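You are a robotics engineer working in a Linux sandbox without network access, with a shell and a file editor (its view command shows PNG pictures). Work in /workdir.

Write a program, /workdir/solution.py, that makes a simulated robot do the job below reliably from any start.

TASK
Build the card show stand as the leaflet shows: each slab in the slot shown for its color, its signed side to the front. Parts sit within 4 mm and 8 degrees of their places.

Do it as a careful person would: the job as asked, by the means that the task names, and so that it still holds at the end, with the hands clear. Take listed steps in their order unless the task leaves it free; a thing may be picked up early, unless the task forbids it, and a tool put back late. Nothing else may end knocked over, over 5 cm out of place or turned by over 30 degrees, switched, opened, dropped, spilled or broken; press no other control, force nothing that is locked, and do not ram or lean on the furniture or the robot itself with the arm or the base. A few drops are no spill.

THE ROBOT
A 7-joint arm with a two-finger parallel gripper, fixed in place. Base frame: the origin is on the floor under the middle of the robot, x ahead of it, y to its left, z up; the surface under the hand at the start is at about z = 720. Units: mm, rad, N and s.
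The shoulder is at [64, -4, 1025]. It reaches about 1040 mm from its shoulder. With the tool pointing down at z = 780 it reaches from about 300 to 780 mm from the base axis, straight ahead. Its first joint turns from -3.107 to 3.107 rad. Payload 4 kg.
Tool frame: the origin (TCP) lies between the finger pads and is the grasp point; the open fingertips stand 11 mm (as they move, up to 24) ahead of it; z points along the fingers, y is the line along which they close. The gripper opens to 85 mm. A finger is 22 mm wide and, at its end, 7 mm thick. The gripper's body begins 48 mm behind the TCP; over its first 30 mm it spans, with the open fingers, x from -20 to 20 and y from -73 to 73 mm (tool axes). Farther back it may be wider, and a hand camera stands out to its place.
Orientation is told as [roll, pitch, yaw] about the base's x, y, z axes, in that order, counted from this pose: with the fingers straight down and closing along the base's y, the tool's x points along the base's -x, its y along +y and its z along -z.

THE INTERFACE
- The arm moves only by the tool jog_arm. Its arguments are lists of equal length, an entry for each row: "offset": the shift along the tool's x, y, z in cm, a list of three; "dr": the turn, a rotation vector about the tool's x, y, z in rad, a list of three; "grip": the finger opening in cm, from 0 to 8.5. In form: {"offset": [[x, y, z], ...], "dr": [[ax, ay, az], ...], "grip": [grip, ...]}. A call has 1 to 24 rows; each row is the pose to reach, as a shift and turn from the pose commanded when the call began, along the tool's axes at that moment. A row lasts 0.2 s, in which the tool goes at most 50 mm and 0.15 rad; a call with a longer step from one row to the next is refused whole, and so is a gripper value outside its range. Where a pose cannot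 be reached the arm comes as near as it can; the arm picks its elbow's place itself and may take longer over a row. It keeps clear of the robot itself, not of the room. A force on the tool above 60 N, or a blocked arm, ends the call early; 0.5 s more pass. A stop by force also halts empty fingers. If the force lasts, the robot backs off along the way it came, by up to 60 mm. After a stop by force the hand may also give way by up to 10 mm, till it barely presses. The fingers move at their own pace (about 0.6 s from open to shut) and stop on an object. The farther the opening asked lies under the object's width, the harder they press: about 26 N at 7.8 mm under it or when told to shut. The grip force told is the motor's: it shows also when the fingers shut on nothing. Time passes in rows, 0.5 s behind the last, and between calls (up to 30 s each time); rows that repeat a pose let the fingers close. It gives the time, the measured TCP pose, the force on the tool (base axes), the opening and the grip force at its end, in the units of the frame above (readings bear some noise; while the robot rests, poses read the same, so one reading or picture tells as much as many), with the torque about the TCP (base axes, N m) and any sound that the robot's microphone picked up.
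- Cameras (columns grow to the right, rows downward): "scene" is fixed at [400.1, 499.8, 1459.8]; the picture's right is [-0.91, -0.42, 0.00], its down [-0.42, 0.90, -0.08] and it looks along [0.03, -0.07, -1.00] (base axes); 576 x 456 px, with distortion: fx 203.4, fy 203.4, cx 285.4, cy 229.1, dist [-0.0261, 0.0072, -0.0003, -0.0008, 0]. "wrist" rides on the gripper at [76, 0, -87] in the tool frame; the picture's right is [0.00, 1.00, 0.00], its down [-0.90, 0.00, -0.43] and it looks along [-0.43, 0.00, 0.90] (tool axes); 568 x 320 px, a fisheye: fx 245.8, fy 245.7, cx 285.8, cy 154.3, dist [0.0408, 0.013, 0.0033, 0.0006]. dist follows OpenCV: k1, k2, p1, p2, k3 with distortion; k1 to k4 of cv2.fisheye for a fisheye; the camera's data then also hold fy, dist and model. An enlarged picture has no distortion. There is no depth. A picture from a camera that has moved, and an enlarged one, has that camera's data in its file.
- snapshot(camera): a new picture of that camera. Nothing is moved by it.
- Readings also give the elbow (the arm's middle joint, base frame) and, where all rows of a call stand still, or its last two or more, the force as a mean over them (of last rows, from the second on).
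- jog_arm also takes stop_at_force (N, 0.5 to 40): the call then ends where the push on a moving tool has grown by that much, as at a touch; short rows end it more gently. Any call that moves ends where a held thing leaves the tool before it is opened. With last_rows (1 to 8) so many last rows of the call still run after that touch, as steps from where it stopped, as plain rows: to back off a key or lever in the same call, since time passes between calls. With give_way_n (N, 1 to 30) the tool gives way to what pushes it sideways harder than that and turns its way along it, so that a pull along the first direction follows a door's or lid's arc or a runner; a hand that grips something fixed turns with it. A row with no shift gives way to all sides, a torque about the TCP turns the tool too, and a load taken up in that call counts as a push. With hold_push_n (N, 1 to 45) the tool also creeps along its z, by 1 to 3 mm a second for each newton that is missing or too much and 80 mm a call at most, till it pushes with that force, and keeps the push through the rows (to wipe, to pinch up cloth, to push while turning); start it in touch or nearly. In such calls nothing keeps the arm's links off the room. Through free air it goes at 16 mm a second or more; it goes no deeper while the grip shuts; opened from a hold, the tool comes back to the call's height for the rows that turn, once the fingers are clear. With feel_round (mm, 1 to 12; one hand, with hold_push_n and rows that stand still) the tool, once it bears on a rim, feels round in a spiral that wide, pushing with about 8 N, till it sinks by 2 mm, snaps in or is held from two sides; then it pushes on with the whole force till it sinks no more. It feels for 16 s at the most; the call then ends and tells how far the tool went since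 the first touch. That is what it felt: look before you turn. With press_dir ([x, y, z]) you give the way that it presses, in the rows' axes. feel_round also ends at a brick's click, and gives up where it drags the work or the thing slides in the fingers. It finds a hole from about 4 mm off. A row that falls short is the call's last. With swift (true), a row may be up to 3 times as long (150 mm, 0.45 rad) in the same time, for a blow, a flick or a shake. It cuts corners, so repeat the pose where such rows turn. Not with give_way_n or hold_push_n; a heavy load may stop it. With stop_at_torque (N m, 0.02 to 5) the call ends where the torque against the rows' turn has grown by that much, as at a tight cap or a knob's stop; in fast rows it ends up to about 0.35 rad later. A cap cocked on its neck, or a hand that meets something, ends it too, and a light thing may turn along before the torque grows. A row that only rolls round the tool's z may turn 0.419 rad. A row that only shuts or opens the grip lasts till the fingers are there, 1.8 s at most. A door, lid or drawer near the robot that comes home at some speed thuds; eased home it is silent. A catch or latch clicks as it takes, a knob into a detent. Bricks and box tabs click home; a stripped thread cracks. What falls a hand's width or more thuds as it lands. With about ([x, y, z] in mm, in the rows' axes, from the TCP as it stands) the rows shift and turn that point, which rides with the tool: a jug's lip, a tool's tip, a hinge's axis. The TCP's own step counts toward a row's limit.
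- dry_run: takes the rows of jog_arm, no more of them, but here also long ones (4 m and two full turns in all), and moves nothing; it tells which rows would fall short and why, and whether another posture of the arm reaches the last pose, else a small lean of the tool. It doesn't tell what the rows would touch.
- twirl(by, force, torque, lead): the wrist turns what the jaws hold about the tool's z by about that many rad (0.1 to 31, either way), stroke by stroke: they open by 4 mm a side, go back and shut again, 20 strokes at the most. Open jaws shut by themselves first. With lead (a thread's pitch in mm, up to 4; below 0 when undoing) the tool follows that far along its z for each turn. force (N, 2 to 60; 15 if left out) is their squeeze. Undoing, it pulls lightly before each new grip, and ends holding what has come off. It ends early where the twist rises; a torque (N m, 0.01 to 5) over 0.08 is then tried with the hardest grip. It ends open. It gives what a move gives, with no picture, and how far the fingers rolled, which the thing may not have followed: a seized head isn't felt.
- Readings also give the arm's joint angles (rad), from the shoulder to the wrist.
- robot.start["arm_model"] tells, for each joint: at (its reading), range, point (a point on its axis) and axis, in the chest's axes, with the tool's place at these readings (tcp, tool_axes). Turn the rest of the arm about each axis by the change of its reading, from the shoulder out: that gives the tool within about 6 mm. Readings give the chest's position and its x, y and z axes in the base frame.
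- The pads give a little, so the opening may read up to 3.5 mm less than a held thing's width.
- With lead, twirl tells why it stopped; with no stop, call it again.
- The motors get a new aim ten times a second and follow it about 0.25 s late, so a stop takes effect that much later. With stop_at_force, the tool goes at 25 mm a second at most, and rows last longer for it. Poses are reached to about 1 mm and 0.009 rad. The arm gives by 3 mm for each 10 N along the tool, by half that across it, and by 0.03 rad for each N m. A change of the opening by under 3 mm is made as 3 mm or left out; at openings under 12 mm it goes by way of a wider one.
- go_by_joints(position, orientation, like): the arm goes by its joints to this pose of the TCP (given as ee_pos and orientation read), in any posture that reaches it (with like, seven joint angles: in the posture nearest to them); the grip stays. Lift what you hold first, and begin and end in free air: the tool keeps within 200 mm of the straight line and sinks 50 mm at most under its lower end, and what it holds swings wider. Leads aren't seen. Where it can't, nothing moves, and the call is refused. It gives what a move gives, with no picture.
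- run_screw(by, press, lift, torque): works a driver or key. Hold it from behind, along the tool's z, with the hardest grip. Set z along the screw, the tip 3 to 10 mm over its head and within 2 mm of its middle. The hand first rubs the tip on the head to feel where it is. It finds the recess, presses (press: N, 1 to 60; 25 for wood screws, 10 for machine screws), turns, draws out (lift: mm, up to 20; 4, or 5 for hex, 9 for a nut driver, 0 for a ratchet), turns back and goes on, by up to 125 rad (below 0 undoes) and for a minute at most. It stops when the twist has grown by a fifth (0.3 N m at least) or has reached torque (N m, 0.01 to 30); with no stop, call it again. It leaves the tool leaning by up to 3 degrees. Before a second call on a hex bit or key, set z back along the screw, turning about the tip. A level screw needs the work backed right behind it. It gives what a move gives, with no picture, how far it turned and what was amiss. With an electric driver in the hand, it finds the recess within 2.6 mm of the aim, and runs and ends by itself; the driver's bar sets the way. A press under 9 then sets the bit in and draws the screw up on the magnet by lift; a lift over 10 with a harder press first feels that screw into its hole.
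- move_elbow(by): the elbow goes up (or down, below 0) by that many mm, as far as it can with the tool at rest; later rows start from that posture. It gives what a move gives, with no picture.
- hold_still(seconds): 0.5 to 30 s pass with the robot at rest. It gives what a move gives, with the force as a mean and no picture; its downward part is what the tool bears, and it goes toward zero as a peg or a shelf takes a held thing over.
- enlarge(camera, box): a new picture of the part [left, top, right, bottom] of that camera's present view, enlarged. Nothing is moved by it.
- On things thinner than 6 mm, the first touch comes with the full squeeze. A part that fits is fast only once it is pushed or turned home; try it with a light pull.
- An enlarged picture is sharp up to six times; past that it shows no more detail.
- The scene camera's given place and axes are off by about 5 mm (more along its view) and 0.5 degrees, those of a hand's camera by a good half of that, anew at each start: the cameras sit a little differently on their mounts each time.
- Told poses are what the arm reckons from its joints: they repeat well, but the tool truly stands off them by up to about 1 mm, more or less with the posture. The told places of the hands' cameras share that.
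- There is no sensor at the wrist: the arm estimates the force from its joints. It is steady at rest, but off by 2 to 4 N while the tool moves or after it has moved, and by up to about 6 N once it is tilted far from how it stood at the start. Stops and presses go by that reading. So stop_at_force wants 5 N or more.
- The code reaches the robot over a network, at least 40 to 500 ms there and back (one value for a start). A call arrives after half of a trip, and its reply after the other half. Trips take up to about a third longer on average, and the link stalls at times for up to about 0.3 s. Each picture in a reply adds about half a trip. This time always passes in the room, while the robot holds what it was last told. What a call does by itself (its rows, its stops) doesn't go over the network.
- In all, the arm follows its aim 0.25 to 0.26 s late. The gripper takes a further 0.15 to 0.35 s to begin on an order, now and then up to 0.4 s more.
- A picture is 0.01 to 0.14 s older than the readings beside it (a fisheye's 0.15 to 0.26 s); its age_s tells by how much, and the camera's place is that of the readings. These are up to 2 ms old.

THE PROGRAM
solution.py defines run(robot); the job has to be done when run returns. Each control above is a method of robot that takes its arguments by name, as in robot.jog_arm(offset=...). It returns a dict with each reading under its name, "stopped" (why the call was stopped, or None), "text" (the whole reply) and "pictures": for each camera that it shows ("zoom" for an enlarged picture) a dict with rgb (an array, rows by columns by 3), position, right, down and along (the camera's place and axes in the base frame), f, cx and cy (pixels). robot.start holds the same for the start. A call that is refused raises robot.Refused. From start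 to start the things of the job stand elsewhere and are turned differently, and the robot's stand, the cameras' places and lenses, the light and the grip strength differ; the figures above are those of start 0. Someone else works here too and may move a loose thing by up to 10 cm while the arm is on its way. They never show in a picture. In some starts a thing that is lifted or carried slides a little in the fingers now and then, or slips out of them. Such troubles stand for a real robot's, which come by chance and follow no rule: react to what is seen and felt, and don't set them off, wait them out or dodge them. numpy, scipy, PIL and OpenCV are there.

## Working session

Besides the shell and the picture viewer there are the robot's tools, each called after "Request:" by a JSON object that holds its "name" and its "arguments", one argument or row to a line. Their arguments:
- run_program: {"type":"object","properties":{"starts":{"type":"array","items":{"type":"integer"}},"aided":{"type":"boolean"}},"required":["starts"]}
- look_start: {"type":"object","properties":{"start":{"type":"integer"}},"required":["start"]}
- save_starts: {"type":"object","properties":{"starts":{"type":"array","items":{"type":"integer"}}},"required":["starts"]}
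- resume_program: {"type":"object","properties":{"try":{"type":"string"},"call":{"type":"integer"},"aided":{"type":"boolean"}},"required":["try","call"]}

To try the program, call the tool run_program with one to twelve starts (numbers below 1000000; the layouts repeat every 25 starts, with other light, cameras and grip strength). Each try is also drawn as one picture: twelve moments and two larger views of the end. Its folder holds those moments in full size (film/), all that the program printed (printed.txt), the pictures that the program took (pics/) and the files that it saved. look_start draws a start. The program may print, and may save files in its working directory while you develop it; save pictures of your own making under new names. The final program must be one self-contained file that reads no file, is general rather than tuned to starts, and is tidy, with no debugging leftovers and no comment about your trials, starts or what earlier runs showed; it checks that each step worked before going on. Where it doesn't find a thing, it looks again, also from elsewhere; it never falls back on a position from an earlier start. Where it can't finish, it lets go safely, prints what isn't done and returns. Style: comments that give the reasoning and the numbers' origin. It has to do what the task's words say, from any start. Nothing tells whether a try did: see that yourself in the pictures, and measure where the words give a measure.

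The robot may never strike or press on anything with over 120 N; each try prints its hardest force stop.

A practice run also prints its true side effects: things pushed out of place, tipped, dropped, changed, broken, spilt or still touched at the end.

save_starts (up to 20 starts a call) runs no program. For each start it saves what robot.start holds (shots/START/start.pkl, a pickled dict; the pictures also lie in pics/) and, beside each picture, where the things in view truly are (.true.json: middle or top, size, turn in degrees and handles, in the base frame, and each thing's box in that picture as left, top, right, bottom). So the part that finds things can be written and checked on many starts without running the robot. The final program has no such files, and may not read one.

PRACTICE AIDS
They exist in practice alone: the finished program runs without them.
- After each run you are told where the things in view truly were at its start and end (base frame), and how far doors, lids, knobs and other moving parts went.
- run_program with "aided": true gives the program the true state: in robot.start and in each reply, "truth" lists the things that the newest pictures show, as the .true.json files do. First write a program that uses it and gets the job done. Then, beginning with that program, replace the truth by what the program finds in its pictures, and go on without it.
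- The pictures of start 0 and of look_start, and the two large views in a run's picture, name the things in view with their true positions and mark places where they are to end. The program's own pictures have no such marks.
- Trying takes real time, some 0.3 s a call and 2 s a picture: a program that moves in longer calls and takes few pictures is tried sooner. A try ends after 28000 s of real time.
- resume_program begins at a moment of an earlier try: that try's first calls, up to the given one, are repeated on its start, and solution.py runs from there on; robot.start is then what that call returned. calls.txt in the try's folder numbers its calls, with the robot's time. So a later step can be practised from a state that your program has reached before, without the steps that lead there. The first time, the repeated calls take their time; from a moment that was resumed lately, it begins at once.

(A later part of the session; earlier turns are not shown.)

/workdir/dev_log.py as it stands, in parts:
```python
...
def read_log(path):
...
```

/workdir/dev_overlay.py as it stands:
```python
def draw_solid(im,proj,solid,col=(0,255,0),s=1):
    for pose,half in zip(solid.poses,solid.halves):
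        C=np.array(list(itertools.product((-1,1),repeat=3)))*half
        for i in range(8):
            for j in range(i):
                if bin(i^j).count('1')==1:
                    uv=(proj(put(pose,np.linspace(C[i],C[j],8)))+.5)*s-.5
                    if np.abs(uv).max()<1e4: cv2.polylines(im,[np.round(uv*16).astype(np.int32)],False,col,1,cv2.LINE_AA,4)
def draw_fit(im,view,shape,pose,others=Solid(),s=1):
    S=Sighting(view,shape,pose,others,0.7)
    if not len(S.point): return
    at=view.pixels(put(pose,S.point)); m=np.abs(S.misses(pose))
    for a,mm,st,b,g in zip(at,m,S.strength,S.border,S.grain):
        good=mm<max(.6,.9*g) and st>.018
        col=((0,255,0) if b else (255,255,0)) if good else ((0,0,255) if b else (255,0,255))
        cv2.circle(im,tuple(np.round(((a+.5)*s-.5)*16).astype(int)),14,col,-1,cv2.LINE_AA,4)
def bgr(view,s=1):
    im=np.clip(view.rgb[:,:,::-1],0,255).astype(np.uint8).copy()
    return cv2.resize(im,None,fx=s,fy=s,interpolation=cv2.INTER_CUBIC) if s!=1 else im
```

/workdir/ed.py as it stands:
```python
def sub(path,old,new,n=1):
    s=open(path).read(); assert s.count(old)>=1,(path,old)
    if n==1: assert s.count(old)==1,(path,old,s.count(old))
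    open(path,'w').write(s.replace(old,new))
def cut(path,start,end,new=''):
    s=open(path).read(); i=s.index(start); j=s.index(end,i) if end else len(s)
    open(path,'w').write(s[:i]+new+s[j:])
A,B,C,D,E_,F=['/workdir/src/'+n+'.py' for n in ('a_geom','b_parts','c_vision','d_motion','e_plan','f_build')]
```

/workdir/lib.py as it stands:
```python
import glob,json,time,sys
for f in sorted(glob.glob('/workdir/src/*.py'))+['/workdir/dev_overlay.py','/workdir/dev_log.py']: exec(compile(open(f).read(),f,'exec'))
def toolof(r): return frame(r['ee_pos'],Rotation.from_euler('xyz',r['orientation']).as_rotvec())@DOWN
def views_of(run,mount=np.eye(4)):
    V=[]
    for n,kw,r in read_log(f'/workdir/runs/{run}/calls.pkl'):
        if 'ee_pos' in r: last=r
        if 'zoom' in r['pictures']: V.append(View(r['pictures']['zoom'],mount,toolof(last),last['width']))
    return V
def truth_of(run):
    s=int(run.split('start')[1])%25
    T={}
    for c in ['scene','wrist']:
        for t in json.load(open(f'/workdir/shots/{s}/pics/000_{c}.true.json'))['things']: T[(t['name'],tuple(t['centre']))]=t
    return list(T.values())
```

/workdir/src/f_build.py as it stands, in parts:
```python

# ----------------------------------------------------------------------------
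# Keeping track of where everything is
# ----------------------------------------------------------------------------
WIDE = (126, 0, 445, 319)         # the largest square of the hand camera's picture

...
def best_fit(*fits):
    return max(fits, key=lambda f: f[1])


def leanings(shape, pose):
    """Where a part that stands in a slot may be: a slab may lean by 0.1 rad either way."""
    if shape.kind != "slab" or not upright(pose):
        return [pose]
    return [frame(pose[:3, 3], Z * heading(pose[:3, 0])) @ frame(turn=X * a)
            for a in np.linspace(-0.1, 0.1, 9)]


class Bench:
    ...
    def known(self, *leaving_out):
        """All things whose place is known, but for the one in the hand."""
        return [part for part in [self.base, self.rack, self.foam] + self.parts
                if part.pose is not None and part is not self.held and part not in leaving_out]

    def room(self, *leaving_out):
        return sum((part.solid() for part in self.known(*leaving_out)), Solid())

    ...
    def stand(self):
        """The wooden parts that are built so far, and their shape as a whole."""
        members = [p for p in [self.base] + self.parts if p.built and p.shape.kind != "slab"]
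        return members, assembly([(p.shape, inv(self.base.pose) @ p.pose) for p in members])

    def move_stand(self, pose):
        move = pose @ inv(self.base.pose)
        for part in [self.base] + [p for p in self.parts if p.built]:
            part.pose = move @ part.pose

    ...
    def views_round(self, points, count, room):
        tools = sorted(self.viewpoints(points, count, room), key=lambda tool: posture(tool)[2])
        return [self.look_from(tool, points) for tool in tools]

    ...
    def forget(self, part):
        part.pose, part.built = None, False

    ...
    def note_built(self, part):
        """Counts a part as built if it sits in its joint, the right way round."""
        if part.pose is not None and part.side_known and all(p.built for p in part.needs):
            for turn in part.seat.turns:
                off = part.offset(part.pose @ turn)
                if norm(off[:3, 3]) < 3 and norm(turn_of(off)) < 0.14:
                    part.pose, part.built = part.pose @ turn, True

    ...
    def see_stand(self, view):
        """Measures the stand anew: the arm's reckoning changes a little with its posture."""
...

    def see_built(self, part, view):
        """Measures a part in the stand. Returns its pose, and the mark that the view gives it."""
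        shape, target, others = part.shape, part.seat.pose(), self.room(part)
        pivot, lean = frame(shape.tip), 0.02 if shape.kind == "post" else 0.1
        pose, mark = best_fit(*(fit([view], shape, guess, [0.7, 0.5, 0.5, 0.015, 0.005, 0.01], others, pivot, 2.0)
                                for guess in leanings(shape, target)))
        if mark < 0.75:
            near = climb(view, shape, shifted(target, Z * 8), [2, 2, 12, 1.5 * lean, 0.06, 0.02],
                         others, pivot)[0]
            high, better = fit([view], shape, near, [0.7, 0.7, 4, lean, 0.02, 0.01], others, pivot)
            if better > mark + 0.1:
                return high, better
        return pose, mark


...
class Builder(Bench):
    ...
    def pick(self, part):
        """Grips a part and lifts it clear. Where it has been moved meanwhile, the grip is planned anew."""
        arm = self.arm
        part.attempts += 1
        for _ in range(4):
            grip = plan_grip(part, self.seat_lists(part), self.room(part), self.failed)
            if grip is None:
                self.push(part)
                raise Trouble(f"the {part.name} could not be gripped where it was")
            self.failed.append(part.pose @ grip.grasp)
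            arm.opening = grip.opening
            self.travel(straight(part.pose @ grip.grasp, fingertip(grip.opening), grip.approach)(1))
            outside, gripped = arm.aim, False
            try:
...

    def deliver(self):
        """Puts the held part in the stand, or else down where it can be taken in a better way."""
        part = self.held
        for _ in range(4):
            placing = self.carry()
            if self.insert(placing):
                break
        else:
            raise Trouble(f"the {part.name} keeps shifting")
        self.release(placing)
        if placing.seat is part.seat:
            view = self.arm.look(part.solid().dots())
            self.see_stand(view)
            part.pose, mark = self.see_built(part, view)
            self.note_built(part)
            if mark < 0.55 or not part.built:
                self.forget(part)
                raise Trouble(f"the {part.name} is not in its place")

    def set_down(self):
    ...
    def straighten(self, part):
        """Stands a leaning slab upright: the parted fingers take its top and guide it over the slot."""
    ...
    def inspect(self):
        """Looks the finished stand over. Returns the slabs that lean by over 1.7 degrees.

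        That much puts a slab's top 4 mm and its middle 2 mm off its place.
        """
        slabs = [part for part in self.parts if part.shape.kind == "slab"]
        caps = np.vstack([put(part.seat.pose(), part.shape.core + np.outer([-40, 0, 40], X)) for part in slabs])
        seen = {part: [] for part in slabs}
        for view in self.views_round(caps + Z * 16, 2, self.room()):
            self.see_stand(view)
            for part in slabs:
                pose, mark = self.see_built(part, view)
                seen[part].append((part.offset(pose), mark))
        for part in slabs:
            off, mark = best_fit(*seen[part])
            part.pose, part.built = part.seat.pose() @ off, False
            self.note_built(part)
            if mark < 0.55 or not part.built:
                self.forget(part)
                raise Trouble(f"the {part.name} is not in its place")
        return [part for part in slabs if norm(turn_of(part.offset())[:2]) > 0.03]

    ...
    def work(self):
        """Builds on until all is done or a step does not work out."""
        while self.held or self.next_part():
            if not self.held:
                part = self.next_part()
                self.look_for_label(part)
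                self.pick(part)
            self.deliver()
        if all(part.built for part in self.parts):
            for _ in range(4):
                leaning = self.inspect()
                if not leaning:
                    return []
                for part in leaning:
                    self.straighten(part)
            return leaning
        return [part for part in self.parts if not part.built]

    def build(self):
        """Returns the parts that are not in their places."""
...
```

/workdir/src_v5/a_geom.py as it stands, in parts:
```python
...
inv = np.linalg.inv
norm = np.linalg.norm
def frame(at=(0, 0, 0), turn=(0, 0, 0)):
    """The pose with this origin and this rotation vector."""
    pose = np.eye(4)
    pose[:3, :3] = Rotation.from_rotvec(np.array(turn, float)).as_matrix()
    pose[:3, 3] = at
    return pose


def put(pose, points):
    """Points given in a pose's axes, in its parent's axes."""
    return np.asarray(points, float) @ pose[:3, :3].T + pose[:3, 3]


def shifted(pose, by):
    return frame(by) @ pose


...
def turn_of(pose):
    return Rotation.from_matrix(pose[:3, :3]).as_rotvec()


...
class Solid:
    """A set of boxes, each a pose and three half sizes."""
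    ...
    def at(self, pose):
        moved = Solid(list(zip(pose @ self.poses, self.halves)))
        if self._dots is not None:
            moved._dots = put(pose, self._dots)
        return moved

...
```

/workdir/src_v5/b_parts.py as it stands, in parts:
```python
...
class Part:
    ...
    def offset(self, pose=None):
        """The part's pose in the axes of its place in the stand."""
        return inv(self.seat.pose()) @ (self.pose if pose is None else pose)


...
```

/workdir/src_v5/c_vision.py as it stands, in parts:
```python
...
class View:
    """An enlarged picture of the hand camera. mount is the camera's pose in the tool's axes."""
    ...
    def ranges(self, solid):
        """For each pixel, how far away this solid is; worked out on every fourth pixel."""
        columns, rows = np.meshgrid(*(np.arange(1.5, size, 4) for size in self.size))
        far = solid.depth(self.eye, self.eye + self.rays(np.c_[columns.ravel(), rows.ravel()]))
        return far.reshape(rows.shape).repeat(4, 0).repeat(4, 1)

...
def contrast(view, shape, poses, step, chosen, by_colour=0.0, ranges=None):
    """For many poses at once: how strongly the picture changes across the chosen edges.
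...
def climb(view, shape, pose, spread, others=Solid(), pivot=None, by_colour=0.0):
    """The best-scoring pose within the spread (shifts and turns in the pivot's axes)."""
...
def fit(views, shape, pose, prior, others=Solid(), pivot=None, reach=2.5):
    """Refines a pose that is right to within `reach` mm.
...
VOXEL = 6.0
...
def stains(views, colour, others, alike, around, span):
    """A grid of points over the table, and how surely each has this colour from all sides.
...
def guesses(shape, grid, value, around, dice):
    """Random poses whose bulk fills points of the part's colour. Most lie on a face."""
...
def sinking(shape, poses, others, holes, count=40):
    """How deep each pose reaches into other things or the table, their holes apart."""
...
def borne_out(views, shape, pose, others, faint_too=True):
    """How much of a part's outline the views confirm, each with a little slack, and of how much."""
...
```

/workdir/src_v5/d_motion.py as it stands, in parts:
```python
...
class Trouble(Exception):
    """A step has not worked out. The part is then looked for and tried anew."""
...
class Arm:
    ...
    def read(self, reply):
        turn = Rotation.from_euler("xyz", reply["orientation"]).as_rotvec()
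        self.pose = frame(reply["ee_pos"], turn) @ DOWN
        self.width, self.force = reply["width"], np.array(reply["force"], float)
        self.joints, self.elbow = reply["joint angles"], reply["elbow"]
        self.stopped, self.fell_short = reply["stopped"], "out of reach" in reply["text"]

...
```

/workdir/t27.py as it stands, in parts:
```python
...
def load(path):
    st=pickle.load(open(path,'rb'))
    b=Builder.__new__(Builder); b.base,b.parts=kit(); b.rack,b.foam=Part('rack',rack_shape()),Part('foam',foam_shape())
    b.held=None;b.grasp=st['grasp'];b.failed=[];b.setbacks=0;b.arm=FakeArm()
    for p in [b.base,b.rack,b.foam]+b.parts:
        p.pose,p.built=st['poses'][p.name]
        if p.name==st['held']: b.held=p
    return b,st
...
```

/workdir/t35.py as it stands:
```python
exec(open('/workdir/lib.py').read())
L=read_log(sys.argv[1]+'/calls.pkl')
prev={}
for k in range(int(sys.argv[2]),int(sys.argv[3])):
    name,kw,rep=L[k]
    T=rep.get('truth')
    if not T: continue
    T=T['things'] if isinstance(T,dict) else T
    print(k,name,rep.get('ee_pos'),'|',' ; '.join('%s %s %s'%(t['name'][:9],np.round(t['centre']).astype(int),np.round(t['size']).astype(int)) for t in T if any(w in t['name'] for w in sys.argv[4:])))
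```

```bash
cd /workdir && python3 - <<'E'
from ed import *
cut(F,'    def see_built(self, part, view):','\n\n# ----------------------------------------------------------------------------\n# The job','''    def see_built(self, part, views):
        """Measures a part in the stand. Returns its pose, and the mark that the views give it."""
        shape, target, others = part.shape, part.seat.pose(), self.room(part)
        pivot, lean = frame(shape.tip), 0.02 if shape.kind == "post" else 0.1
        pose, mark = best_fit(*(fit(views, shape, guess, [0.7, 0.5, 0.5, 0.015, 0.005, 0.01], others, pivot, 2.0)
                                for guess in leanings(shape, target)))
        if mark < 0.75:
            # It may have stuck on its way down.
            near = [climb(view, shape, shifted(target, Z * 8), [2, 2, 12, 1.5 * lean, 0.06, 0.02],
                          others, pivot)[0] for view in views]
            high, better = best_fit(*(fit(views, shape, guess, [0.7, 0.7, 4, lean, 0.02, 0.01], others, pivot)
                                      for guess in near))
            if better > mark + 0.1:
                return high, better
        return pose, mark
''')
sub(F,'''            part.pose, mark = self.see_built(part, view)
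            self.note_built(part)
            if mark < 0.55 or not part.built:
                self.forget(part)
                raise Trouble(f"the {part.name} is not in its place")
''','''            self.check_built(part, [view])
''')
sub(F,'''    def deliver(self):''','''    def check_built(self, part, views):
        part.built = False
        part.pose, mark = self.see_built(part, views)
        self.note_built(part)
        if mark < 0.55 or not part.built:
            self.forget(part)
            raise Trouble(f"the {part.name} is not in its place")

    def deliver(self):''')
cut(F,'''        seen = {part: [] for part in slabs}''','''        return [part for part in slabs if norm(turn_of''','''        views = self.views_round(caps + Z * 16, 3, self.room())
        for view in views:
            # The stand itself tells where the camera was, so that all views agree.
            before = self.base.pose
            self.see_stand(view)
            view.pose = before @ inv(self.base.pose) @ view.pose
            self.move_stand(before)
        for part in slabs:
            self.check_built(part, views)
''')
E
cat > t39.py <<'E'
exec(open('/workdir/t27.py').read().split("if __name__")[0])
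import os
for path in sorted(glob.glob('runs/*/state*inspect*')):
    run=os.path.dirname(path)
    try: b,st=load(path)
    except Exception as e: print(path,'ERR',e); continue
    L=read_log(run+'/calls.pkl'); V=[]; T=None
    for k,(n,kw,r) in enumerate(L):
        if 'ee_pos' in r: last=r
        if k>st['n'] and 'zoom' in r['pictures']:
            V.append(View(r['pictures']['zoom'],st['mount'],toolof(last),last['width'],st['gain'])); T=r.get('truth')
            if len(V)==2: break
    if len(V)<2: continue
    b.views_round=lambda *a:V
    marks={}
    sb=b.see_built
    def f(part,views):
        r=sb(part,views); marks[part]=r[1]; return r
    b.see_built=f
    try: b.inspect()
    except Trouble as e: print(path,e); continue
    print(path[5:],' '.join('%s:%.0f/%.2f'%(q.name[:3],1000*turn_of(q.offset())[0],marks[q]) for q in b.parts[6:]),[t.get('tilt') for t in T or [] if 'slab' in t['name']],flush=True)
E
python3 t39.py
```

```text
018_start0/state_401_inspect.pkl ora:-3/1.00 pur:-4/0.96 gre:2/0.81 blu:0/0.75 red:-2/0.95 yel:-2/0.95 [0, 0, 0, 0, 0, 0]
018_start10/state_466_inspect.pkl ora:-1/0.95 pur:-1/0.94 gre:-8/0.76 blu:-5/0.78 red:-4/0.93 yel:-2/0.95 [0, 0, 0, 0, 0, 0]
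018_start3/state_414_inspect.pkl ora:-1/0.99 pur:-1/1.00 gre:-3/0.95 blu:-1/0.93 red:4/0.87 yel:-5/0.97 [0, 0, 0, 0, 0, 0]
018_start8/state_376_inspect.pkl ora:2/1.00 pur:2/0.98 gre:-0/0.91 blu:1/0.89 red:-4/0.94 yel:-4/0.86 [0, 0, 0, 0, 0, 0]
019_start52/state_561_inspect.pkl ora:4/0.98 pur:4/0.98 gre:3/0.95 blu:3/0.96 red:-3/0.84 yel:-0/0.86 [0, 0, 0, 0, 0, 0]
019_start55/state_583_inspect.pkl ora:65/0.89 pur:-4/0.99 gre:64/1.00 blu:-5/0.95 red:3/1.00 yel:-1/0.99 [0, 0, 4, 0, 4, 0]
019_start55/state_601_inspect.pkl ora:1/0.96 pur:-10/0.92 gre:74/0.88 blu:-5/0.87 red:3/1.00 yel:-1/0.99 [0, 0, 5, 0, 0, 0]
019_start55/state_613_inspect.pkl ora:-1/0.97 pur:-9/0.88 gre:-6/0.97 blu:-6/0.95 red:2/0.91 yel:-1/0.99 [0, 0, 0, 0, 0, 0]
019_start56/state_526_inspect.pkl ora:-2/0.98 pur:-1/0.99 gre:0/0.94 blu:0/0.95 red:-5/0.89 yel:-2/0.89 [0, 0, 0, 0, 0, 0]
019_start61/state_517_inspect.pkl ora:-7/0.95 pur:-6/0.98 gre:2/0.92 blu:3/0.99 red:3/0.99 yel:1/0.91 [0, 0, 0, 0, 0, 0]
022_start50/state_581_inspect.pkl ora:-6/0.99 pur:-5/0.97 gre:0/0.79 blu:-0/0.79 red:-5/0.91 yel:-3/0.93 [0, 0, 0, 0, 0, 0]
022_start53/state_624_inspect.pkl ora:-1/0.99 pur:1/0.97 gre:2/0.98 blu:72/0.98 red:-4/0.86 yel:-8/0.88 [0, 0, 0, 4, 0, 0]
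022_start53/state_647_inspect.pkl ora:-1/0.99 pur:1/0.99 gre:1/0.92 blu:2/0.96 red:-4/0.78 yel:-4/0.88 [0, 0, 0, 0, 0, 0]
022_start54/state_814_inspect.pkl ora:3/0.93 pur:2/0.96 gre:-85/0.98 blu:-7/0.95 red:-1/1.00 yel:-11/0.77 [0, 0, 5, 0, 0, 0]
022_start54/state_840_inspect.pkl ora:3/0.93 pur:3/0.96 gre:-8/0.94 blu:-5/0.93 red:-6/0.95 yel:-9/0.73 [0, 0, 0, 0, 0, 0]
022_start57/state_687_inspect.pkl ora:-2/1.00 pur:-1/1.00 gre:3/0.88 blu:2/0.90 red:-1/0.82 yel:0/0.92 [0, 0, 0, 0, 0, 0]
022_start58/state_657_inspect.pkl ora:1/1.00 pur:2/0.99 gre:2/0.94 blu:6/0.83 red:-1/0.82 yel:-2/0.81 [0, 0, 0, 0, 0, 0]
022_start58/state_678_inspect.pkl ora:0/1.00 pur:2/0.98 gre:2/0.94 blu:5/0.85 red:-1/0.81 yel:-2/0.91 [0, 0, 0, 0, 0, 0]
022_start60/state_619_inspect.pkl ora:-7/0.99 pur:-6/0.99 gre:-0/0.80 blu:-42/0.91 red:-4/0.94 yel:36/0.96 [0, 2, 0, 2, 0, 0]
022_start60/state_653_inspect.pkl ora:-8/0.99 pur:-7/0.99 gre:-2/0.80 blu:-1/0.89 red:-6/0.93 yel:-4/0.92 [0, 0, 0, 0, 0, 0]
023_start59/state_157_inspect.pkl ora:-4/1.00 pur:-5/0.99 gre:0/0.94 blu:0/0.94 red:-3/0.75 yel:-2/0.83 [0, 0, 0, 0, 0, 0]
024_start59/state_240_inspect.pkl ora:-4/1.00 pur:-5/0.99 gre:83/0.85 blu:0/0.94 red:-3/0.74 yel:-2/0.80 [0, 0, 5, 0, 0, 0]
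024_start59/state_256_inspect.pkl ora:-5/1.00 pur:-5/0.99 gre:-0/0.94 blu:-1/0.94 red:-3/0.76 yel:-3/0.81 [0, 0, 0, 0, 0, 0]
025_start76/state_644_inspect.pkl ora:4/0.98 pur:5/0.99 gre:67/0.93 blu:-16/0.99 red:3/0.97 yel:5/1.00 [0, 0, 5, 0, 0, 0]
025_start76/state_659_inspect.pkl ora:6/0.99 pur:6/0.99 gre:-16/0.94 blu:-16/0.99 red:5/0.97 yel:4/0.99 [0, 0, 0, 0, 0, 0]
025_start77/state_1131_inspect.pkl ora:2/0.99 pur:2/0.99 gre:5/0.93 blu:4/0.93 red:-1/0.92 yel:1/0.93 [0, 0, 0, 0, 0, 0]
025_start79/state_644_inspect.pkl ora:2/0.96 pur:0/0.98 gre:-5/0.96 blu:-4/0.94 red:1/0.99 yel:1/0.90 [0, 0, 0, 0, 0, 0]
025_start80/state_575_inspect.pkl ora:4/0.94 pur:-3/0.96 gre:-1/1.00 blu:-3/0.98 red:1/1.00 yel:0/0.99 [0, 0, 0, 0, 0, 0]
025_start82/state_943_inspect.pkl ora:3/1.00 pur:4/1.00 gre:4/0.77 blu:2/0.85 red:-3/0.77 yel:-2/0.87 [0, 0, 0, 0, 0, 0]
025_start84/state_751_inspect.pkl ora:-0/1.00 pur:-1/1.00 gre:-0/0.90 blu:-1/0.93 red:-4/0.75 yel:-4/0.83 [0, 0, 0, 0, 0, 0]
025_start84/state_764_inspect.pkl ora:0/1.00 pur:-1/0.99 gre:1/0.89 blu:-0/0.93 red:-2/0.76 yel:-3/0.86 [0, 0, 0, 0, 0, 0]
025_start84/state_780_inspect.pkl ora:1/1.00 pur:0/0.99 gre:1/0.91 blu:0/0.92 red:-2/0.78 yel:-3/0.84 [0, 0, 0, 0, 0, 0]
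025_start84/state_796_inspect.pkl ora:0/1.00 pur:-1/0.99 gre:1/0.92 blu:0/0.93 red:54/0.83 yel:-2/0.87 [3, 0, 0, 0, 0, 0]
025_start86/state_663_inspect.pkl ora:-3/0.92 pur:-2/0.94 gre:43/0.96 blu:1/1.00 red:2/0.94 yel:2/0.91 [0, 0, 3, 0, 0, 0]
025_start86/state_680_inspect.pkl ora:-2/0.95 pur:-1/0.93 gre:-1/0.91 blu:1/0.99 red:3/0.95 yel:3/0.91 [0, 0, 0, 0, 0, 0]
```

```bash
cd /workdir && python3 - <<'E'
from ed import *
cut(F,'''            for _ in range(4):
                leaning = self.inspect()''','''        return [part for part in self.parts if not part.built]

    def build''','''            leaning = self.inspect()
            for _ in range(4):
                for part in leaning:
                    self.straighten(part)
                leaning = leaning and self.inspect()
            return leaning
''')
E
for f in t36.py t37.py t34.py t33.py; do echo "== $f"; cat $f; done; grep -n "hunt\|DROP\|TROUBLE\|find_fallen" runs/025_start84/trace.txt | cut -c1-170
```

```text
== t36.py
exec(open('/workdir/lib.py').read())
L=read_log('runs/022_start59/calls.pkl')
a=Arm.__new__(Arm); a.model=L[0][2]['arm_model']
for k in (100,463,470,508,700):
    r=L[k][2]
    if 'ee_pos' in r: d=inv(toolof(r))@a.tool_for(r['joint angles']); print(k,d[:3,3],turn_of(d))
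for j in ([.5,0,0,2,0,.15,0],[.5,.1,0,1.5,0,1.5,0]): print(a.tool_for(j)[:3,2:].T)
== t37.py
exec(open('/workdir/t27.py').read().split("if __name__")[0])
b,st=load('runs/019_start59/state_230_pick.pkl'); part=b.parts[4]
print(inv(b.base.pose)@part.pose, put(inv(b.base.pose)@part.pose,part.shape.middle), [p.name for p in b.parts if p.built])
print(way_out(part,b.room(part)))
== t34.py
exec(open('/workdir/lib.py').read())
L=read_log(sys.argv[1]+'/calls.pkl')
k=int(sys.argv[2]); name,kw,rep=L[k]
print(name); print(np.round(np.c_[kw['offset'],kw['dr']],2)); print(rep['text'])
== t33.py
exec(open('/workdir/t27.py').read().split("if __name__")[0])
b,st=load('runs/019_start59/state_230_pick.pkl'); part=b.parts[4]; room=b.room(part)
print(put(inv(b.base.pose)@part.pose,np.outer([-15,0,50,68],Z)))
_c=cheapest
def cheapest(o):
    o=list(o); print(len(o),len({f.args[0].tobytes() for c,f in o}),{tuple(np.round(put(inv(b.base.pose)@f.args[0],f.args[1]))) for c,f in o}); return _c(o)
print(plan_drag(part,room,[]))
26:  201 #129 DROP top rail [196. 530. 901.]
27:  202 #130 TROUBLE in deliver injected drop rwa:1.00 w 0.0 F [-1.9, 0.1, -2.9] 
77:  532 #340 DROP purple slab [623. 105. 982.]
78:  533 #341 TROUBLE in deliver injected drop spu:1.00 w 0.0 F [-1.5, 0.8, 1.0] 
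81:  553 #362   hunt slab purple (array([696.78,  70.66, 799.96]), array([-0.47,  0.88,  0.06])) 0.45
82:  605 #380   hunt slab purple (array([690.34,  85.64, 817.62]), array([-0.42,  0.88, -0.23])) 0.34
83:  605 #380   hunt slab purple (array([684.92, 100.75, 912.03]), array([-0.1 ,  0.51, -0.86])) 0.41
84:  655 #396   hunt slab purple (array([656.31, 111.24, 912.77]), array([ 0.36,  0.31, -0.88])) 0.39
85:  655 #396 find_fallen pus:None  cpu 56
87:  698 #425   hunt slab purple (array([698.56,  68.76, 795.4 ]), array([-0.49,  0.86,  0.14])) 0.45
88:  754 #441   hunt slab purple (array([682.55,  90.24, 803.69]), array([-0.49,  0.87, -0.  ])) 0.36
89:  754 #441   hunt slab purple (array([668.08, 130.5 , 917.02]), array([ 0.2 ,  0.01, -0.98])) 0.43
90:  809 #457   hunt slab purple (array([649.  , 114.07, 909.13]), array([ 0.49,  0.27, -0.83])) 0.37
91:  809 #457 find_fallen pus:None  cpu 104
129: 1054 #586 TROUBLE in pick the fingers missed the yellow slab sye:0.88 w 26.0 F [-1.7, 1.5, 1.1] 
132: 1078 #608   hunt slab purple (array([660.43,  88.17, 790.77]), array([ 0.04,  1.  , -0.05])) 0.40
133: 1139 #626   hunt slab purple (array([663.32, 127.95, 802.28]), array([0.49, 0.19, 0.85])) 0.89
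134: 1139 #626 find_fallen pus:663,128,802/-69/32  cpu 33
```

```bash
cd /workdir && grep -l "drops.pkl" *.py; ls runs/025_start84/state*find_fallen*; ls runs/*/state*find_fallen* | wc -l; python3 t35.py runs/025_start84 362 366 purple yellow; python3 - <<'E'
import pickle
exec(open('/workdir/lib.py').read())
L=read_log('runs/025_start84/calls.pkl')
for k in range(362,381):
    if L[k][2].get('truth'):
        print([t for t in L[k][2]['truth'] if 'slab' in t['name'] and t.get('tilt',0)>10]); break
E
```

```text
drops.py
t23.py
t24.py
t25.py
runs/025_start84/state_362_find_fallen.pkl
runs/025_start84/state_425_find_fallen.pkl
runs/025_start84/state_608_find_fallen.pkl
102
362 enlarge None | 
363 dry_run None | 
364 jog_arm [442.3, 481.3, 1085.0] | 
365 jog_arm [619.6, 279.6, 1085.7] | 
[{'name': 'autograph slab', 'centre': [653.0, 119.0, 803.0], 'size': [80.0, 6.0, 136.0], 'yaw': -65.0, 'tilt': 31, 'foot_top_z': [743.0, 863.0]}]
```

View /workdir/runs/025_start84/ov_441_hunt.jpg

```text
read_image /workdir/runs/025_start84/ov_441_hunt.jpg failed: ret.returncode=1, ret.stderr=b'convert: the picture is 4800x400 pixels; each side may be at most 4096\n'
```

```bash
cd /workdir && cat t25.py drops.py; cat > t40.py <<'E'
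# dev: replay the close hunts of logged find_fallen calls
exec(open('/workdir/t27.py').read().split("if __name__")[0])
import os,re
def cases():
    for path in sorted(glob.glob('runs/02*/state*find_fallen*')+glob.glob('runs/019*/state*find_fallen*')):
        yield path
def get(path):
    run=os.path.dirname(path); b,st=load(path)
    L=read_log(run+'/calls.pkl'); V=[]; before=[]
    for k,(n,kw,r) in enumerate(L):
        if 'ee_pos' in r: last=r
        if 'zoom' in r['pictures']:
            v=View(r['pictures']['zoom'],st['mount'],toolof(last),last['width'],st['gain']); v.k=k; v.truth=r.get('truth'); v.box=kw.get('box')
            (V if k>st['n'] else before).append(v)
    wide=[]
    for v in before[::-1]:
        if list(v.box)==list(WIDE): wide.append(v)
        elif wide: break
    return b,st,wide[::-1],V[:4]
if __name__=='__main__':
    b,st,W,V=get(sys.argv[1]); print([v.k for v in W],[v.k for v in V])
    cv2.imwrite('pics/t40.png',np.vstack([np.hstack([bgr(v) for v in V[:2]]),np.hstack([bgr(v) for v in V[2:]])]))
E
python3 t40.py runs/025_start84/state_362_find_fallen.pkl
```

```text
exec(open('/workdir/lib.py').read())
Ds=pickle.load(open('drops.pkl','rb'))
def setup(D):
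    base,parts=kit(); V=[View(p,D['mount'],t,w,D['gain']) for p,t,w in D['pics']]
    for p in [base]+parts: p.pose=D['poses'][p.name][0]
    part=[p for p in parts if p.name==D['name']][0]
    known=[p for p in [base]+parts if p.pose is not None]
    for t in {t['name']:t for t in D['truth'].values()}.values():
        if t['name'] in('foam block','sorting block'):
            q=Part('t',foam_shape() if 'foam' in t['name'] else rack_shape(),(0,0,0)); q.pose=frame([*t['centre'][:2],q.shape.stands],Z*np.radians(t['yaw'])); known.append(q)
    others=sum((p.solid() for p in known),Solid()); alike=sum((p.solid() for p in known if p.shape.colour==part.shape.colour),Solid())
    holes=sum((Solid(p.shape.holes).at(p.pose) for p in known),Solid())
    return V,part,others,alike,holes
if __name__=='__main__':
  rows=[]
  for i in map(int,sys.argv[1:]):
    D=Ds[i]; V,part,others,alike,holes=setup(D); t0=time.time()
    p,m=hunt(V,part.shape,others,alike,holes,D['at'],300)
    if p is None: print(i,'none'); continue
    c=put(p,part.shape.middle); t=min(D['truth'].values(),key=lambda t:norm(np.array(t['centre'])-c))
    print(i,D['name'],'err',c-t['centre'],'tilt %.1f/%d'%(np.degrees(np.arccos(p[2,2])),t['tilt']),'mark %.2f'%m,'%.0f s'%(time.time()-t0),borne_out(V,part.shape,p,others))
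    ims=[]
    for v in V[:4]:
        im=bgr(v); draw_solid(im,v.pixels,part.shape.solid.at(p))
        ims.append(cv2.resize(im,(400,400),interpolation=cv2.INTER_AREA))
    rows.append(np.hstack(ims))
  cv2.imwrite('pics/h%s.jpg'%sys.argv[1],np.vstack(rows))
exec(open('/workdir/lib.py').read())
import re,os
def load_drops(pattern='016_*'):
    out=[]
    for d in sorted(glob.glob('/workdir/runs/'+pattern)):
        fs=sorted(glob.glob(d+'/drop_*.pkl'))
        if not fs: continue
        L=read_log(d+'/calls.pkl'); T=open(d+'/trace.txt').read()
        vs=[int(m) for m in re.findall(r'#(\d+) dropview',T)]; prev=0
        for f in fs:
            D=pickle.load(open(f,'rb')); ks=[k for k in vs if prev<k<=D['n']]; prev=D['n']
            D['pics']=[]
            for k in ks:
                last=[r for n,kw,r in L[:k+1] if 'ee_pos' in r][-1]
                D['pics'].append((L[k][2]['pictures']['zoom'],toolof(last),last['width']))
            D['truth']={(t['name'],tuple(t['centre'])):t for k in ks for t in L[k][2].get('truth',[])}
            D['run']=os.path.basename(d); out.append(D)
    return out
if __name__=='__main__':
    Ds=load_drops(); pickle.dump(Ds,open('drops.pkl','wb'))
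    rows=[]
    for i,D in enumerate(Ds):
        print(i,D['run'],D['name'],D['at'],len(D['pics']))
        ims=[cv2.resize(p[0]['rgb'][:,:,::-1],(380,380),interpolation=cv2.INTER_AREA) for p in D['pics']]
        ims+=[np.zeros((380,380,3),np.uint8)]*(5-len(ims)); row=np.hstack(ims).copy(); cv2.putText(row,'%d %s'%(i,D['name']),(5,20),0,.7,(255,255,255),2); rows.append(row)
    for j in range(0,len(rows),4): cv2.imwrite('pics/d%d.jpg'%(j//4),np.vstack(rows[j:j+4]))
[347, 350, 353, 356, 359, 362] [368, 372, 375, 380]
```

View /workdir/pics/t40.png

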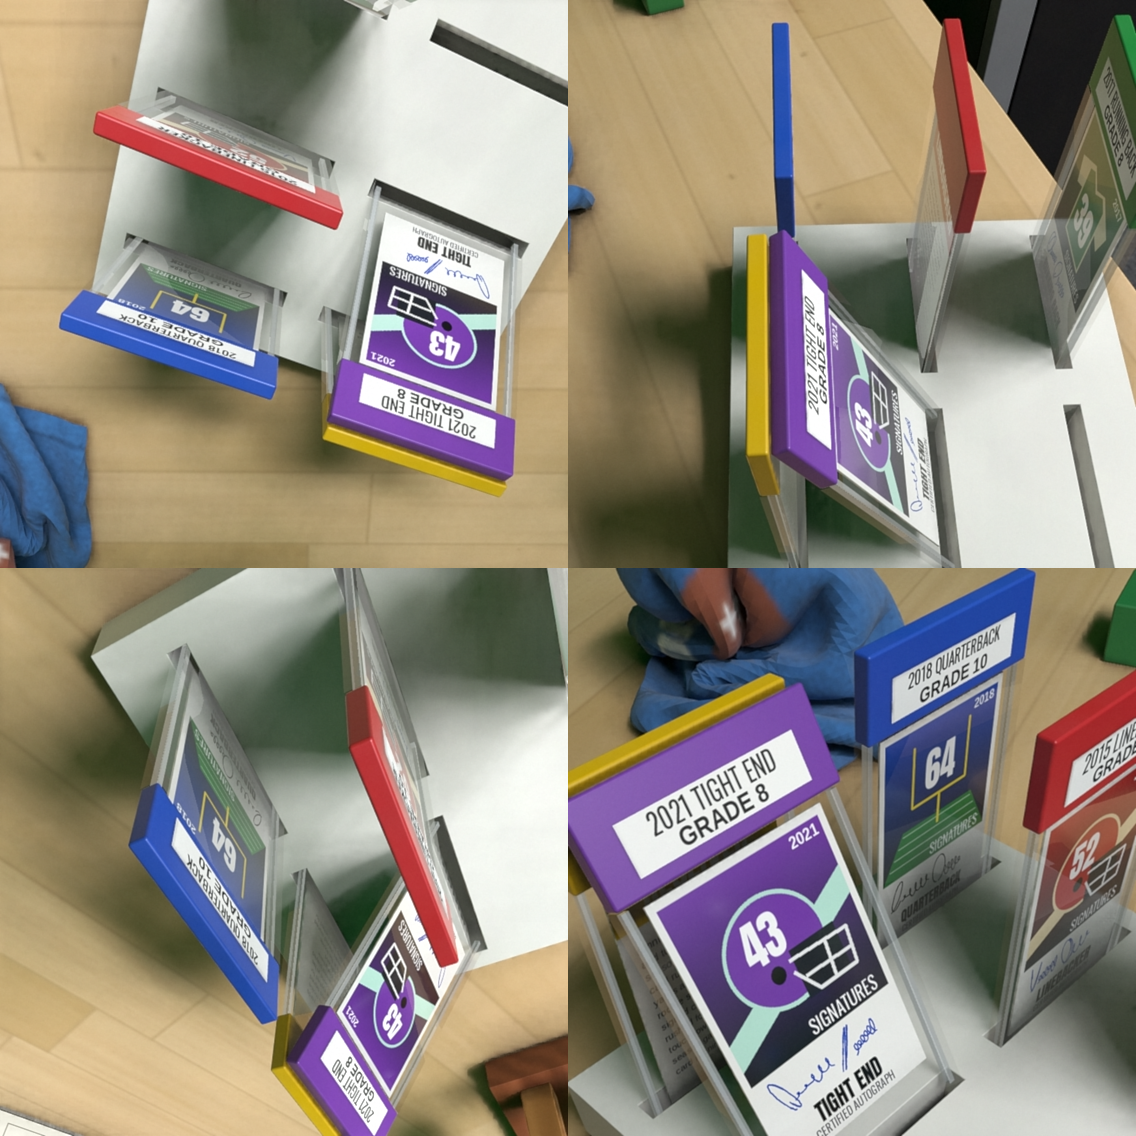

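```bash
cd /workdir && cat > t41.py <<'E'
exec(open('/workdir/t40.py').read().split("if __name__=='__main__':\n    b,st,W")[0])
b,st,W,V=get('runs/025_start84/state_362_find_fallen.pkl')
part=b.parts[7]; shape=part.shape; room=b.room()
holes=sum((Solid(p.shape.holes).at(p.pose) for p in b.known()),Solid())
for sg in (1,-1):
    P=frame((653,119,803),Z*np.radians(-65))@frame(turn=X*sg*np.radians(31))@frame(-shape.middle)
    print(P[:3,2], put(P,shape.core))
    P2,m=fit(V,shape,P,[3,3,3,.05,.05,.05],room,frame(shape.core),4)
    print(m,borne_out(V,shape,P2,room),sinking(shape,P2[None],room,holes,200),put(P2,shape.middle))
    edges=np.flatnonzero(~shape.clear)
    for Vs in (V,W): print([sum(contrast(v,shape,P2[None],s,edges,.5,v.ranges(room+v.fingers)) for v in Vs) for s in (3.5,2.2,1.2)])
    if m>.6: T=P2
mid=put(T,shape.core)
grid,val=stains(V,'purple',room,Solid(),mid,160)
G=guesses(shape,grid,val,mid,np.random.default_rng(0))
def dist(G):
    pts=np.array([[40,0,136],[-40,0,136],[40,0,20],[-40,0,20.]])
    A=pts@G[:,:3,:3].transpose(0,2,1)+G[:,None,:3,3]; B=put(T,pts)
    return np.minimum(norm(A-B,axis=2).max(1),norm(A-B[[1,0,3,2]],axis=2).max(1))
print(len(G),np.sort(dist(G))[:20])
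print((val>.4).sum(), map_coordinates(val,((put(T,shape.core+np.outer([-34,-18,0,18,34],X))-grid[0,0,0])/VOXEL).T,order=0))
E
python3 t41.py
```

```text
[-0.47 -0.22  0.86] [627.79 107.25 849.29]
0.18459705437469284 [ 45.86 184.02] [3.42] [652.97 120.15 801.96]
[array([1.31]), array([1.23]), array([0.96])]
[array([1.11]), array([0.98]), array([0.85])]
[0.47 0.22 0.86] [678.21 130.75 849.29]
0.8129813897200204 [137.31 144.21] [0.84] [652.47 118.31 802.81]
[array([2.35]), array([2.63]), array([2.47])]
[array([1.99]), array([1.93]), array([1.74])]
40000 [15.96 17.34 18.7  19.22 20.4  20.86 21.32 21.35 21.53 21.55 21.7  23.76 25.21 25.22 25.64 26.48 26.97 28.13 28.67 28.7 ]
1139 [0.89 0.53 0.89 0.77 0.89]
```

```bash
cd /workdir && grep -h "find_fallen\|  hunt" runs/025*/trace.txt runs/022*/trace.txt | sed 's/array//g' | cut -c1-120 | awk '{$1="";print}' | head -150
```

```text
 #101 hunt post oak (([417.3 , 419.05, 754.89]), ([ 0.85, -0.52, -0. ])) 0.83
 #117 hunt post oak (([418.2 , 419.6 , 754.78]), ([ 0.85, -0.53, 0. ])) 0.83
 #117 find_fallen lep:418,420,755/49/90 cpu 37
 #352 hunt slab orange (([473.33, 407.16, 741.8 ]), ([ 0.98, 0.01, -0.21])) 0.83
 #368 hunt slab orange (([473.86, 407.84, 742.97]), ([ 0.97, 0. , -0.22])) 0.91
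 #368 find_fallen ors:474,408,743/92/103 cpu 28
 #374 hunt rail walnut (([469.48, 336.46, 763.38]), ([ 0.62, 0.76, -0.2 ])) 0.43
 #389 hunt rail walnut (([472.17, 336.67, 764.7 ]), ([ 0.62, 0.76, -0.17])) 0.23
 #389 hunt rail walnut (([351.46, 402.24, 735.29]), ([-0.75, 0.66, 0. ])) 0.76
 #405 hunt rail walnut (([351.74, 401.96, 735.06]), ([-0.75, 0.66, 0. ])) 0.90
 #405 find_fallen mir:352,402,735/-132/90 cpu 69
 #432 hunt rail walnut (([479.5 , 327.41, 761.37]), ([ 0.63, 0.76, -0.17])) 0.38
 #447 hunt rail walnut (([479.59, 327.45, 757.81]), ([ 0.62, 0.76, -0.21])) 0.21
 #447 hunt rail walnut (([322.74, 371.47, 735.42]), ([-0.74, 0.67, -0. ])) 0.80
 #463 hunt rail walnut (([322.89, 371.65, 735.09]), ([-0.74, 0.67, 0. ])) 0.87
 #463 find_fallen mir:323,372,735/-132/90 cpu 73
 #490 hunt rail walnut (([454.94, 347.17, 762.27]), ([0.63, 0.78, 0.02])) 0.41
 #505 hunt rail walnut (([351.25, 404.3 , 735.46]), ([-0.75, 0.66, -0.02])) 0.86
 #505 find_fallen mir:351,404,735/-131/91 cpu 37
 #534 hunt rail walnut (([462.48, 341.11, 759.67]), ([-0.63, -0.78, 0. ])) 0.46
 #549 hunt rail walnut (([466.99, 331.98, 757.79]), ([ 0.02, 0.05, -1. ])) 0.24
 #549 hunt rail walnut (([323.95, 372.53, 735.55]), ([-0.75, 0.66, -0.01])) 0.87
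 #565 hunt rail walnut (([323.68, 372.61, 735.11]), ([-0.75, 0.66, 0. ])) 0.90
 #565 find_fallen mir:324,373,735/49/90 cpu 79
 #592 hunt rail walnut (([469.88, 335.08, 764.45]), ([-0.63, -0.78, -0.01])) 0.43
 #607 hunt rail walnut (([472.39, 334.85, 758.78]), ([ 0.63, 0.77, -0.15])) 0.21
 #607 hunt rail walnut (([355.46, 409.35, 735.94]), ([-0.75, 0.66, -0. ])) 0.83
 #623 hunt rail walnut (([355.5 , 409.03, 735.17]), ([ 0.75, -0.66, -0. ])) 0.88
 #623 find_fallen mir:355,409,735/-131/90 cpu 78
 #650 hunt rail walnut (([464.4 , 342. , 772.54]), ([ 0.61, 0.77, -0.2 ])) 0.42
 #665 hunt rail walnut (([467.19, 338.07, 757.97]), ([ 0.62, 0.76, -0.18])) 0.25
 #665 hunt rail walnut (([384.37, 441.44, 735.39]), ([-0.76, 0.65, 0. ])) 0.77
 #681 hunt rail walnut (([384.73, 441.78, 735.37]), ([-0.76, 0.65, 0. ])) 0.87
 #681 find_fallen mir:385,442,735/-131/90 cpu 77
 #942 hunt slab red (([720.36, 467.91, 787.03]), ([-0.88, -0.14, -0.46])) 0.45
 #958 hunt slab red (([732.14, 458.01, 774.21]), ([-0.97, 0.1 , -0.22])) 0.33
 #958 hunt slab red None 0.00
 #958 find_fallen res:None cpu 27
 #993 hunt slab red (([680.14, 501.83, 780.3 ]), ([-0.12, -0.93, -0.34])) 0.33
 #1012 hunt slab red (([730.66, 478.9 , 774.65]), ([-0.94, -0.28, -0.2 ])) 0.31
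 #1012 hunt slab red (([ 941.4 , -168.11, 782.63]), ([ 0.68, -0. , -0.73])) 0.34
 #1030 hunt slab red (([1054.9 , -180.6 , 723.76]), ([-0.91, 0.42, -0. ])) 0.89
 #1030 find_fallen res:1055,-181,724/65/90 cpu 90
 #396 hunt slab green (([607.46, 303.01, 741.4 ]), ([ 0.96, -0.14, -0.25])) 0.72
 #410 hunt slab green (([607.46, 302.67, 742.24]), ([ 0.95, -0.14, -0.27])) 0.91
 #410 find_fallen grs:607,303,742/81/106 cpu 27
 #259 hunt rail walnut (([476.7 , 393.15, 759.54]), ([-0.66, -0.75, -0.02])) 0.57
 #274 hunt rail walnut (([478. , 392.4 , 760.92]), ([ 0.66, 0.75, -0.01])) 0.22
 #274 hunt rail walnut (([477.53, 391.02, 801.9 ]), ([0.67, 0.74, 0.07])) 0.38
 #289 hunt rail walnut (([486.32, 385.29, 762.14]), ([ 0.63, 0.71, -0.3 ])) 0.28
 #289 find_fallen mir:None cpu 72
 #318 hunt rail walnut (([485.57, 384.39, 759.1 ]), ([ 0.66, 0.75, -0.04])) 0.44
 #334 hunt rail walnut (([486.79, 384.85, 760.09]), ([ 0.67, 0.75, -0.01])) 0.25
 #334 hunt rail walnut (([482.98, 386.66, 800.23]), ([0.67, 0.74, 0.05])) 0.29
 #349 hunt rail walnut (([459.86, 410.06, 757.59]), ([ 0.65, 0.74, -0.17])) 0.21
 #349 find_fallen mir:None cpu 119
 #644 hunt rail walnut (([476.63, 391.75, 758.66]), ([0.66, 0.75, 0.01])) 0.54
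 #662 hunt rail walnut (([477.3, 390.4, 767. ]), ([-0.66, -0.74, -0.11])) 0.44
 #662 hunt rail walnut (([477.87, 390.54, 800.7 ]), ([0.66, 0.74, 0.09])) 0.36
 #678 hunt rail walnut (([482.78, 387.87, 761.05]), ([0.66, 0.75, 0.06])) 0.45
 #678 find_fallen mir:None cpu 73
 #678 hunt slab yellow (([630.24, 180.26, 750.85]), ([ 0.51, -0.86, -0. ])) 0.91
 #692 hunt slab yellow (([630.33, 180.12, 750.84]), ([ 0.5 , -0.87, 0. ])) 0.92
 #692 find_fallen yes:630,180,751/-150/90 cpu 32
 #721 hunt rail walnut (([481.83, 384.36, 763.85]), ([-0.65, -0.72, -0.22])) 0.43
 #736 hunt rail walnut (([450.83, 416.38, 760.09]), ([-0.66, -0.75, -0.03])) 0.35
 #736 hunt rail walnut (([402.54, 330.41, 759.89]), ([ 0.49, 0.87, -0.08])) 0.23
 #750 hunt rail walnut (([401.43, 369.02, 830.26]), ([ 0.39, 0.84, -0.37])) 0.34
 #750 find_fallen mir:None cpu 131
 #839 hunt rail walnut (([427.26, 344.33, 759.1 ]), ([-0.32, -0.95, 0. ])) 0.59
 #857 hunt rail walnut (([428.84, 343.09, 757.94]), ([-0.32, -0.95, 0.01])) 0.59
 #857 find_fallen mir:429,343,758/162/89 cpu 36
 #886 hunt rail walnut (([425.64, 345.26, 759.31]), ([-0.32, -0.95, -0. ])) 0.58
 #904 hunt rail walnut (([428.71, 343.72, 758.29]), ([-0.31, -0.95, 0.02])) 0.54
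 #904 find_fallen mir:429,344,758/162/89 cpu 36
 #931 hunt rail walnut (([466.79, 332.13, 758.92]), ([-0.31, -0.95, 0.01])) 0.50
 #949 hunt rail walnut (([430.35, 343.51, 759.3 ]), ([-0.31, -0.95, -0.01])) 0.62
 #949 find_fallen mir:430,344,759/162/91 cpu 34
 #182 hunt post oak (([482.41, 465.12, 774.67]), ([0.34, 0.48, 0.81])) 0.72
 #197 hunt post oak (([482.48, 465.14, 774.87]), ([0.35, 0.48, 0.8 ])) 0.87
 #197 find_fallen lep:482,465,775/61/36 cpu 32
 #231 hunt post oak (([481.91, 464.3 , 774.16]), ([0.34, 0.47, 0.81])) 0.71
 #246 hunt post oak (([482.42, 464.83, 776.06]), ([0.33, 0.47, 0.82])) 0.86
 #246 find_fallen lep:482,465,776/60/35 cpu 26
 #584 hunt slab red (([808.97, 67.67, 779.97]), ([-0.73, 0.6 , 0.32])) 0.73
 #604 hunt slab red (([808.89, 68.16, 780.5 ]), ([-0.73, 0.6 , 0.33])) 0.83
 #604 find_fallen res:809,68,781/-39/71 cpu 27
 #772 hunt slab red (([524.69, 344.07, 783.19]), ([ 0.81, -0.58, 0.01])) 0.67
 #789 hunt slab red (([524.09, 343.34, 782.78]), ([ 0.82, -0.57, 0. ])) 0.86
 #789 find_fallen res:524,343,783/-108/90 cpu 34
 #818 hunt slab red (([449.96, 395.43, 783.7 ]), ([ 0.78, -0.62, 0.04])) 0.51
 #833 hunt slab red (([446.89, 394.63, 782.68]), ([ 0.79, -0.62, 0. ])) 0.82
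 #833 find_fallen res:447,395,783/35/90 cpu 31
 #861 hunt slab red (([481.41, 368.63, 792.94]), ([-0.76, 0.46, 0.46])) 0.34
 #876 hunt slab red (([408.18, 422.15, 781.57]), ([ 0.69, -0.63, 0.35])) 0.87
 #876 find_fallen res:408,422,782/-34/69 cpu 31
 #362 hunt slab purple (([696.78, 70.66, 799.96]), ([-0.47, 0.88, 0.06])) 0.45
 #380 hunt slab purple (([690.34, 85.64, 817.62]), ([-0.42, 0.88, -0.23])) 0.34
 #380 hunt slab purple (([684.92, 100.75, 912.03]), ([-0.1 , 0.51, -0.86])) 0.41
 #396 hunt slab purple (([656.31, 111.24, 912.77]), ([ 0.36, 0.31, -0.88])) 0.39
 #396 find_fallen pus:None cpu 56
 #425 hunt slab purple (([698.56, 68.76, 795.4 ]), ([-0.49, 0.86, 0.14])) 0.45
 #441 hunt slab purple (([682.55, 90.24, 803.69]), ([-0.49, 0.87, -0. ])) 0.36
 #441 hunt slab purple (([668.08, 130.5 , 917.02]), ([ 0.2 , 0.01, -0.98])) 0.43
 #457 hunt slab purple (([649. , 114.07, 909.13]), ([ 0.49, 0.27, -0.83])) 0.37
 #457 find_fallen pus:None cpu 104
 #608 hunt slab purple (([660.43, 88.17, 790.77]), ([ 0.04, 1. , -0.05])) 0.40
 #626 hunt slab purple (([663.32, 127.95, 802.28]), ([0.49, 0.19, 0.85])) 0.89
 #626 find_fallen pus:663,128,802/-69/32 cpu 33
 #373 hunt slab orange (([591.67, 284.33, 723.94]), ([ 0.99, 0.17, -0. ])) 0.84
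 #388 hunt slab orange (([592.1 , 284.01, 723.67]), ([ 0.99, 0.16, -0. ])) 0.86
 #388 find_fallen ors:592,284,724/-81/90 cpu 27
 #477 hunt slab red (([648.46, 53.29, 810.53]), ([0.18, 0.43, 0.89])) 0.65
 #500 hunt slab red (([650.32, 53.94, 810.76]), ([0.15, 0.41, 0.9 ])) 0.89
 #500 find_fallen res:650,54,811/-20/26 cpu 44
 #182 hunt post oak (([359.84, 334.91, 755.58]), ([-0.01, -1. , -0.01])) 0.76
 #197 hunt post oak (([359.63, 334.98, 754.67]), ([-0.01, -1. , 0. ])) 0.88
 #197 find_fallen rip:360,335,755/-11/90 cpu 37
 #520 hunt post oak (([443.65, 406.14, 754.17]), ([-0.47, 0.88, 0.05])) 0.29
 #537 hunt post oak (([435.9 , 411.74, 757.7 ]), ([-0.47, 0.88, -0.02])) 0.25
 #537 hunt post oak (([380.21, 228.27, 816.19]), ([-0.29, -0.11, -0.95])) 0.28
 #560 hunt post oak (([383.35, 230.26, 809.7 ]), ([-0.05, -0.03, 1. ])) 0.44
 #560 find_fallen lep:None cpu 70
 #560 hunt rail walnut (([458.45, 373.55, 761.87]), ([-0.86, -0.47, -0.19])) 0.42
 #578 hunt rail walnut (([445.34, 399.6 , 761.9 ]), ([-0.86, -0.47, -0.19])) 0.29
 #578 hunt rail walnut (([331.67, 320.11, 871.26]), ([-0.05, -0.03, 1. ])) 0.77
 #598 hunt rail walnut (([331.81, 319.77, 870.55]), ([-0.05, -0.03, 1. ])) 0.69
 #598 find_fallen tor:332,320,871/-62/4 cpu 99
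 #598 hunt slab purple (([636.54, 519.79, 760.22]), ([-0.99, 0.14, -0. ])) 0.26
 #618 hunt slab purple (([608.89, 532.08, 802.04]), ([ 0.49, -0.08, 0.87])) 0.26
 #618 hunt slab purple (([603.34, 511.41, 841.13]), ([0.93, 0.23, 0.3 ])) 0.29
 #640 hunt slab purple (([601.83, 482.51, 774.18]), ([-0.22, 0.96, 0.16])) 0.20
 #640 find_fallen pus:None cpu 76
 #640 hunt slab green (([411.81, 281.13, 849.42]), ([-0.17, -0.91, -0.39])) 0.36
 #659 hunt slab green (([453.23, 211.96, 787.2 ]), ([-0.87, 0.22, 0.45])) 0.42
 #659 hunt slab green (([629.42, 537.21, 791.83]), ([-0.92, 0.02, -0.39])) 0.14
 #659 find_fallen grs:None cpu 57
 #687 hunt post oak (([451.37, 392.42, 752.95]), ([ 0.47, -0.88, -0. ])) 0.33
 #703 hunt post oak (([430.96, 421.49, 758.85]), ([-0.47, 0.88, -0.04])) 0.27
 #703 hunt post oak (([451.04, 337.11, 783.2 ]), ([-0.4 , 0.83, 0.39])) 0.27
 #721 hunt post oak (([405.68, 358.04, 828.39]), ([ 0.47, -0.88, 0.02])) 0.29
 #721 find_fallen lep:None cpu 119
 #721 hunt slab purple (([586.45, 582.69, 781.18]), ([ 0.15, -0.92, -0.36])) 0.30
 #742 hunt slab purple (([605.83, 483.3 , 770.96]), ([-0.33, 0.88, 0.34])) 0.10
 #742 hunt slab purple (([537.9 , 558.32, 797.57]), ([ 0.83, -0.55, -0.13])) 0.25
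 #765 hunt slab purple (([595.82, 466.53, 788.1 ]), ([-0.12, 0.99, -0.02])) 0.02
 #765 find_fallen pus:None cpu 117
 #765 hunt slab green (([448.89, 213.61, 786.87]), ([-0.77, 0.27, 0.58])) 0.76
 #786 hunt slab green (([370.65, 230.13, 862.14]), ([ 0.74, -0.22, -0.64])) 0.37
 #786 hunt slab green (([553.13, 584.72, 764.11]), ([ 0.44, -0.9 , -0.09])) 0.41
```

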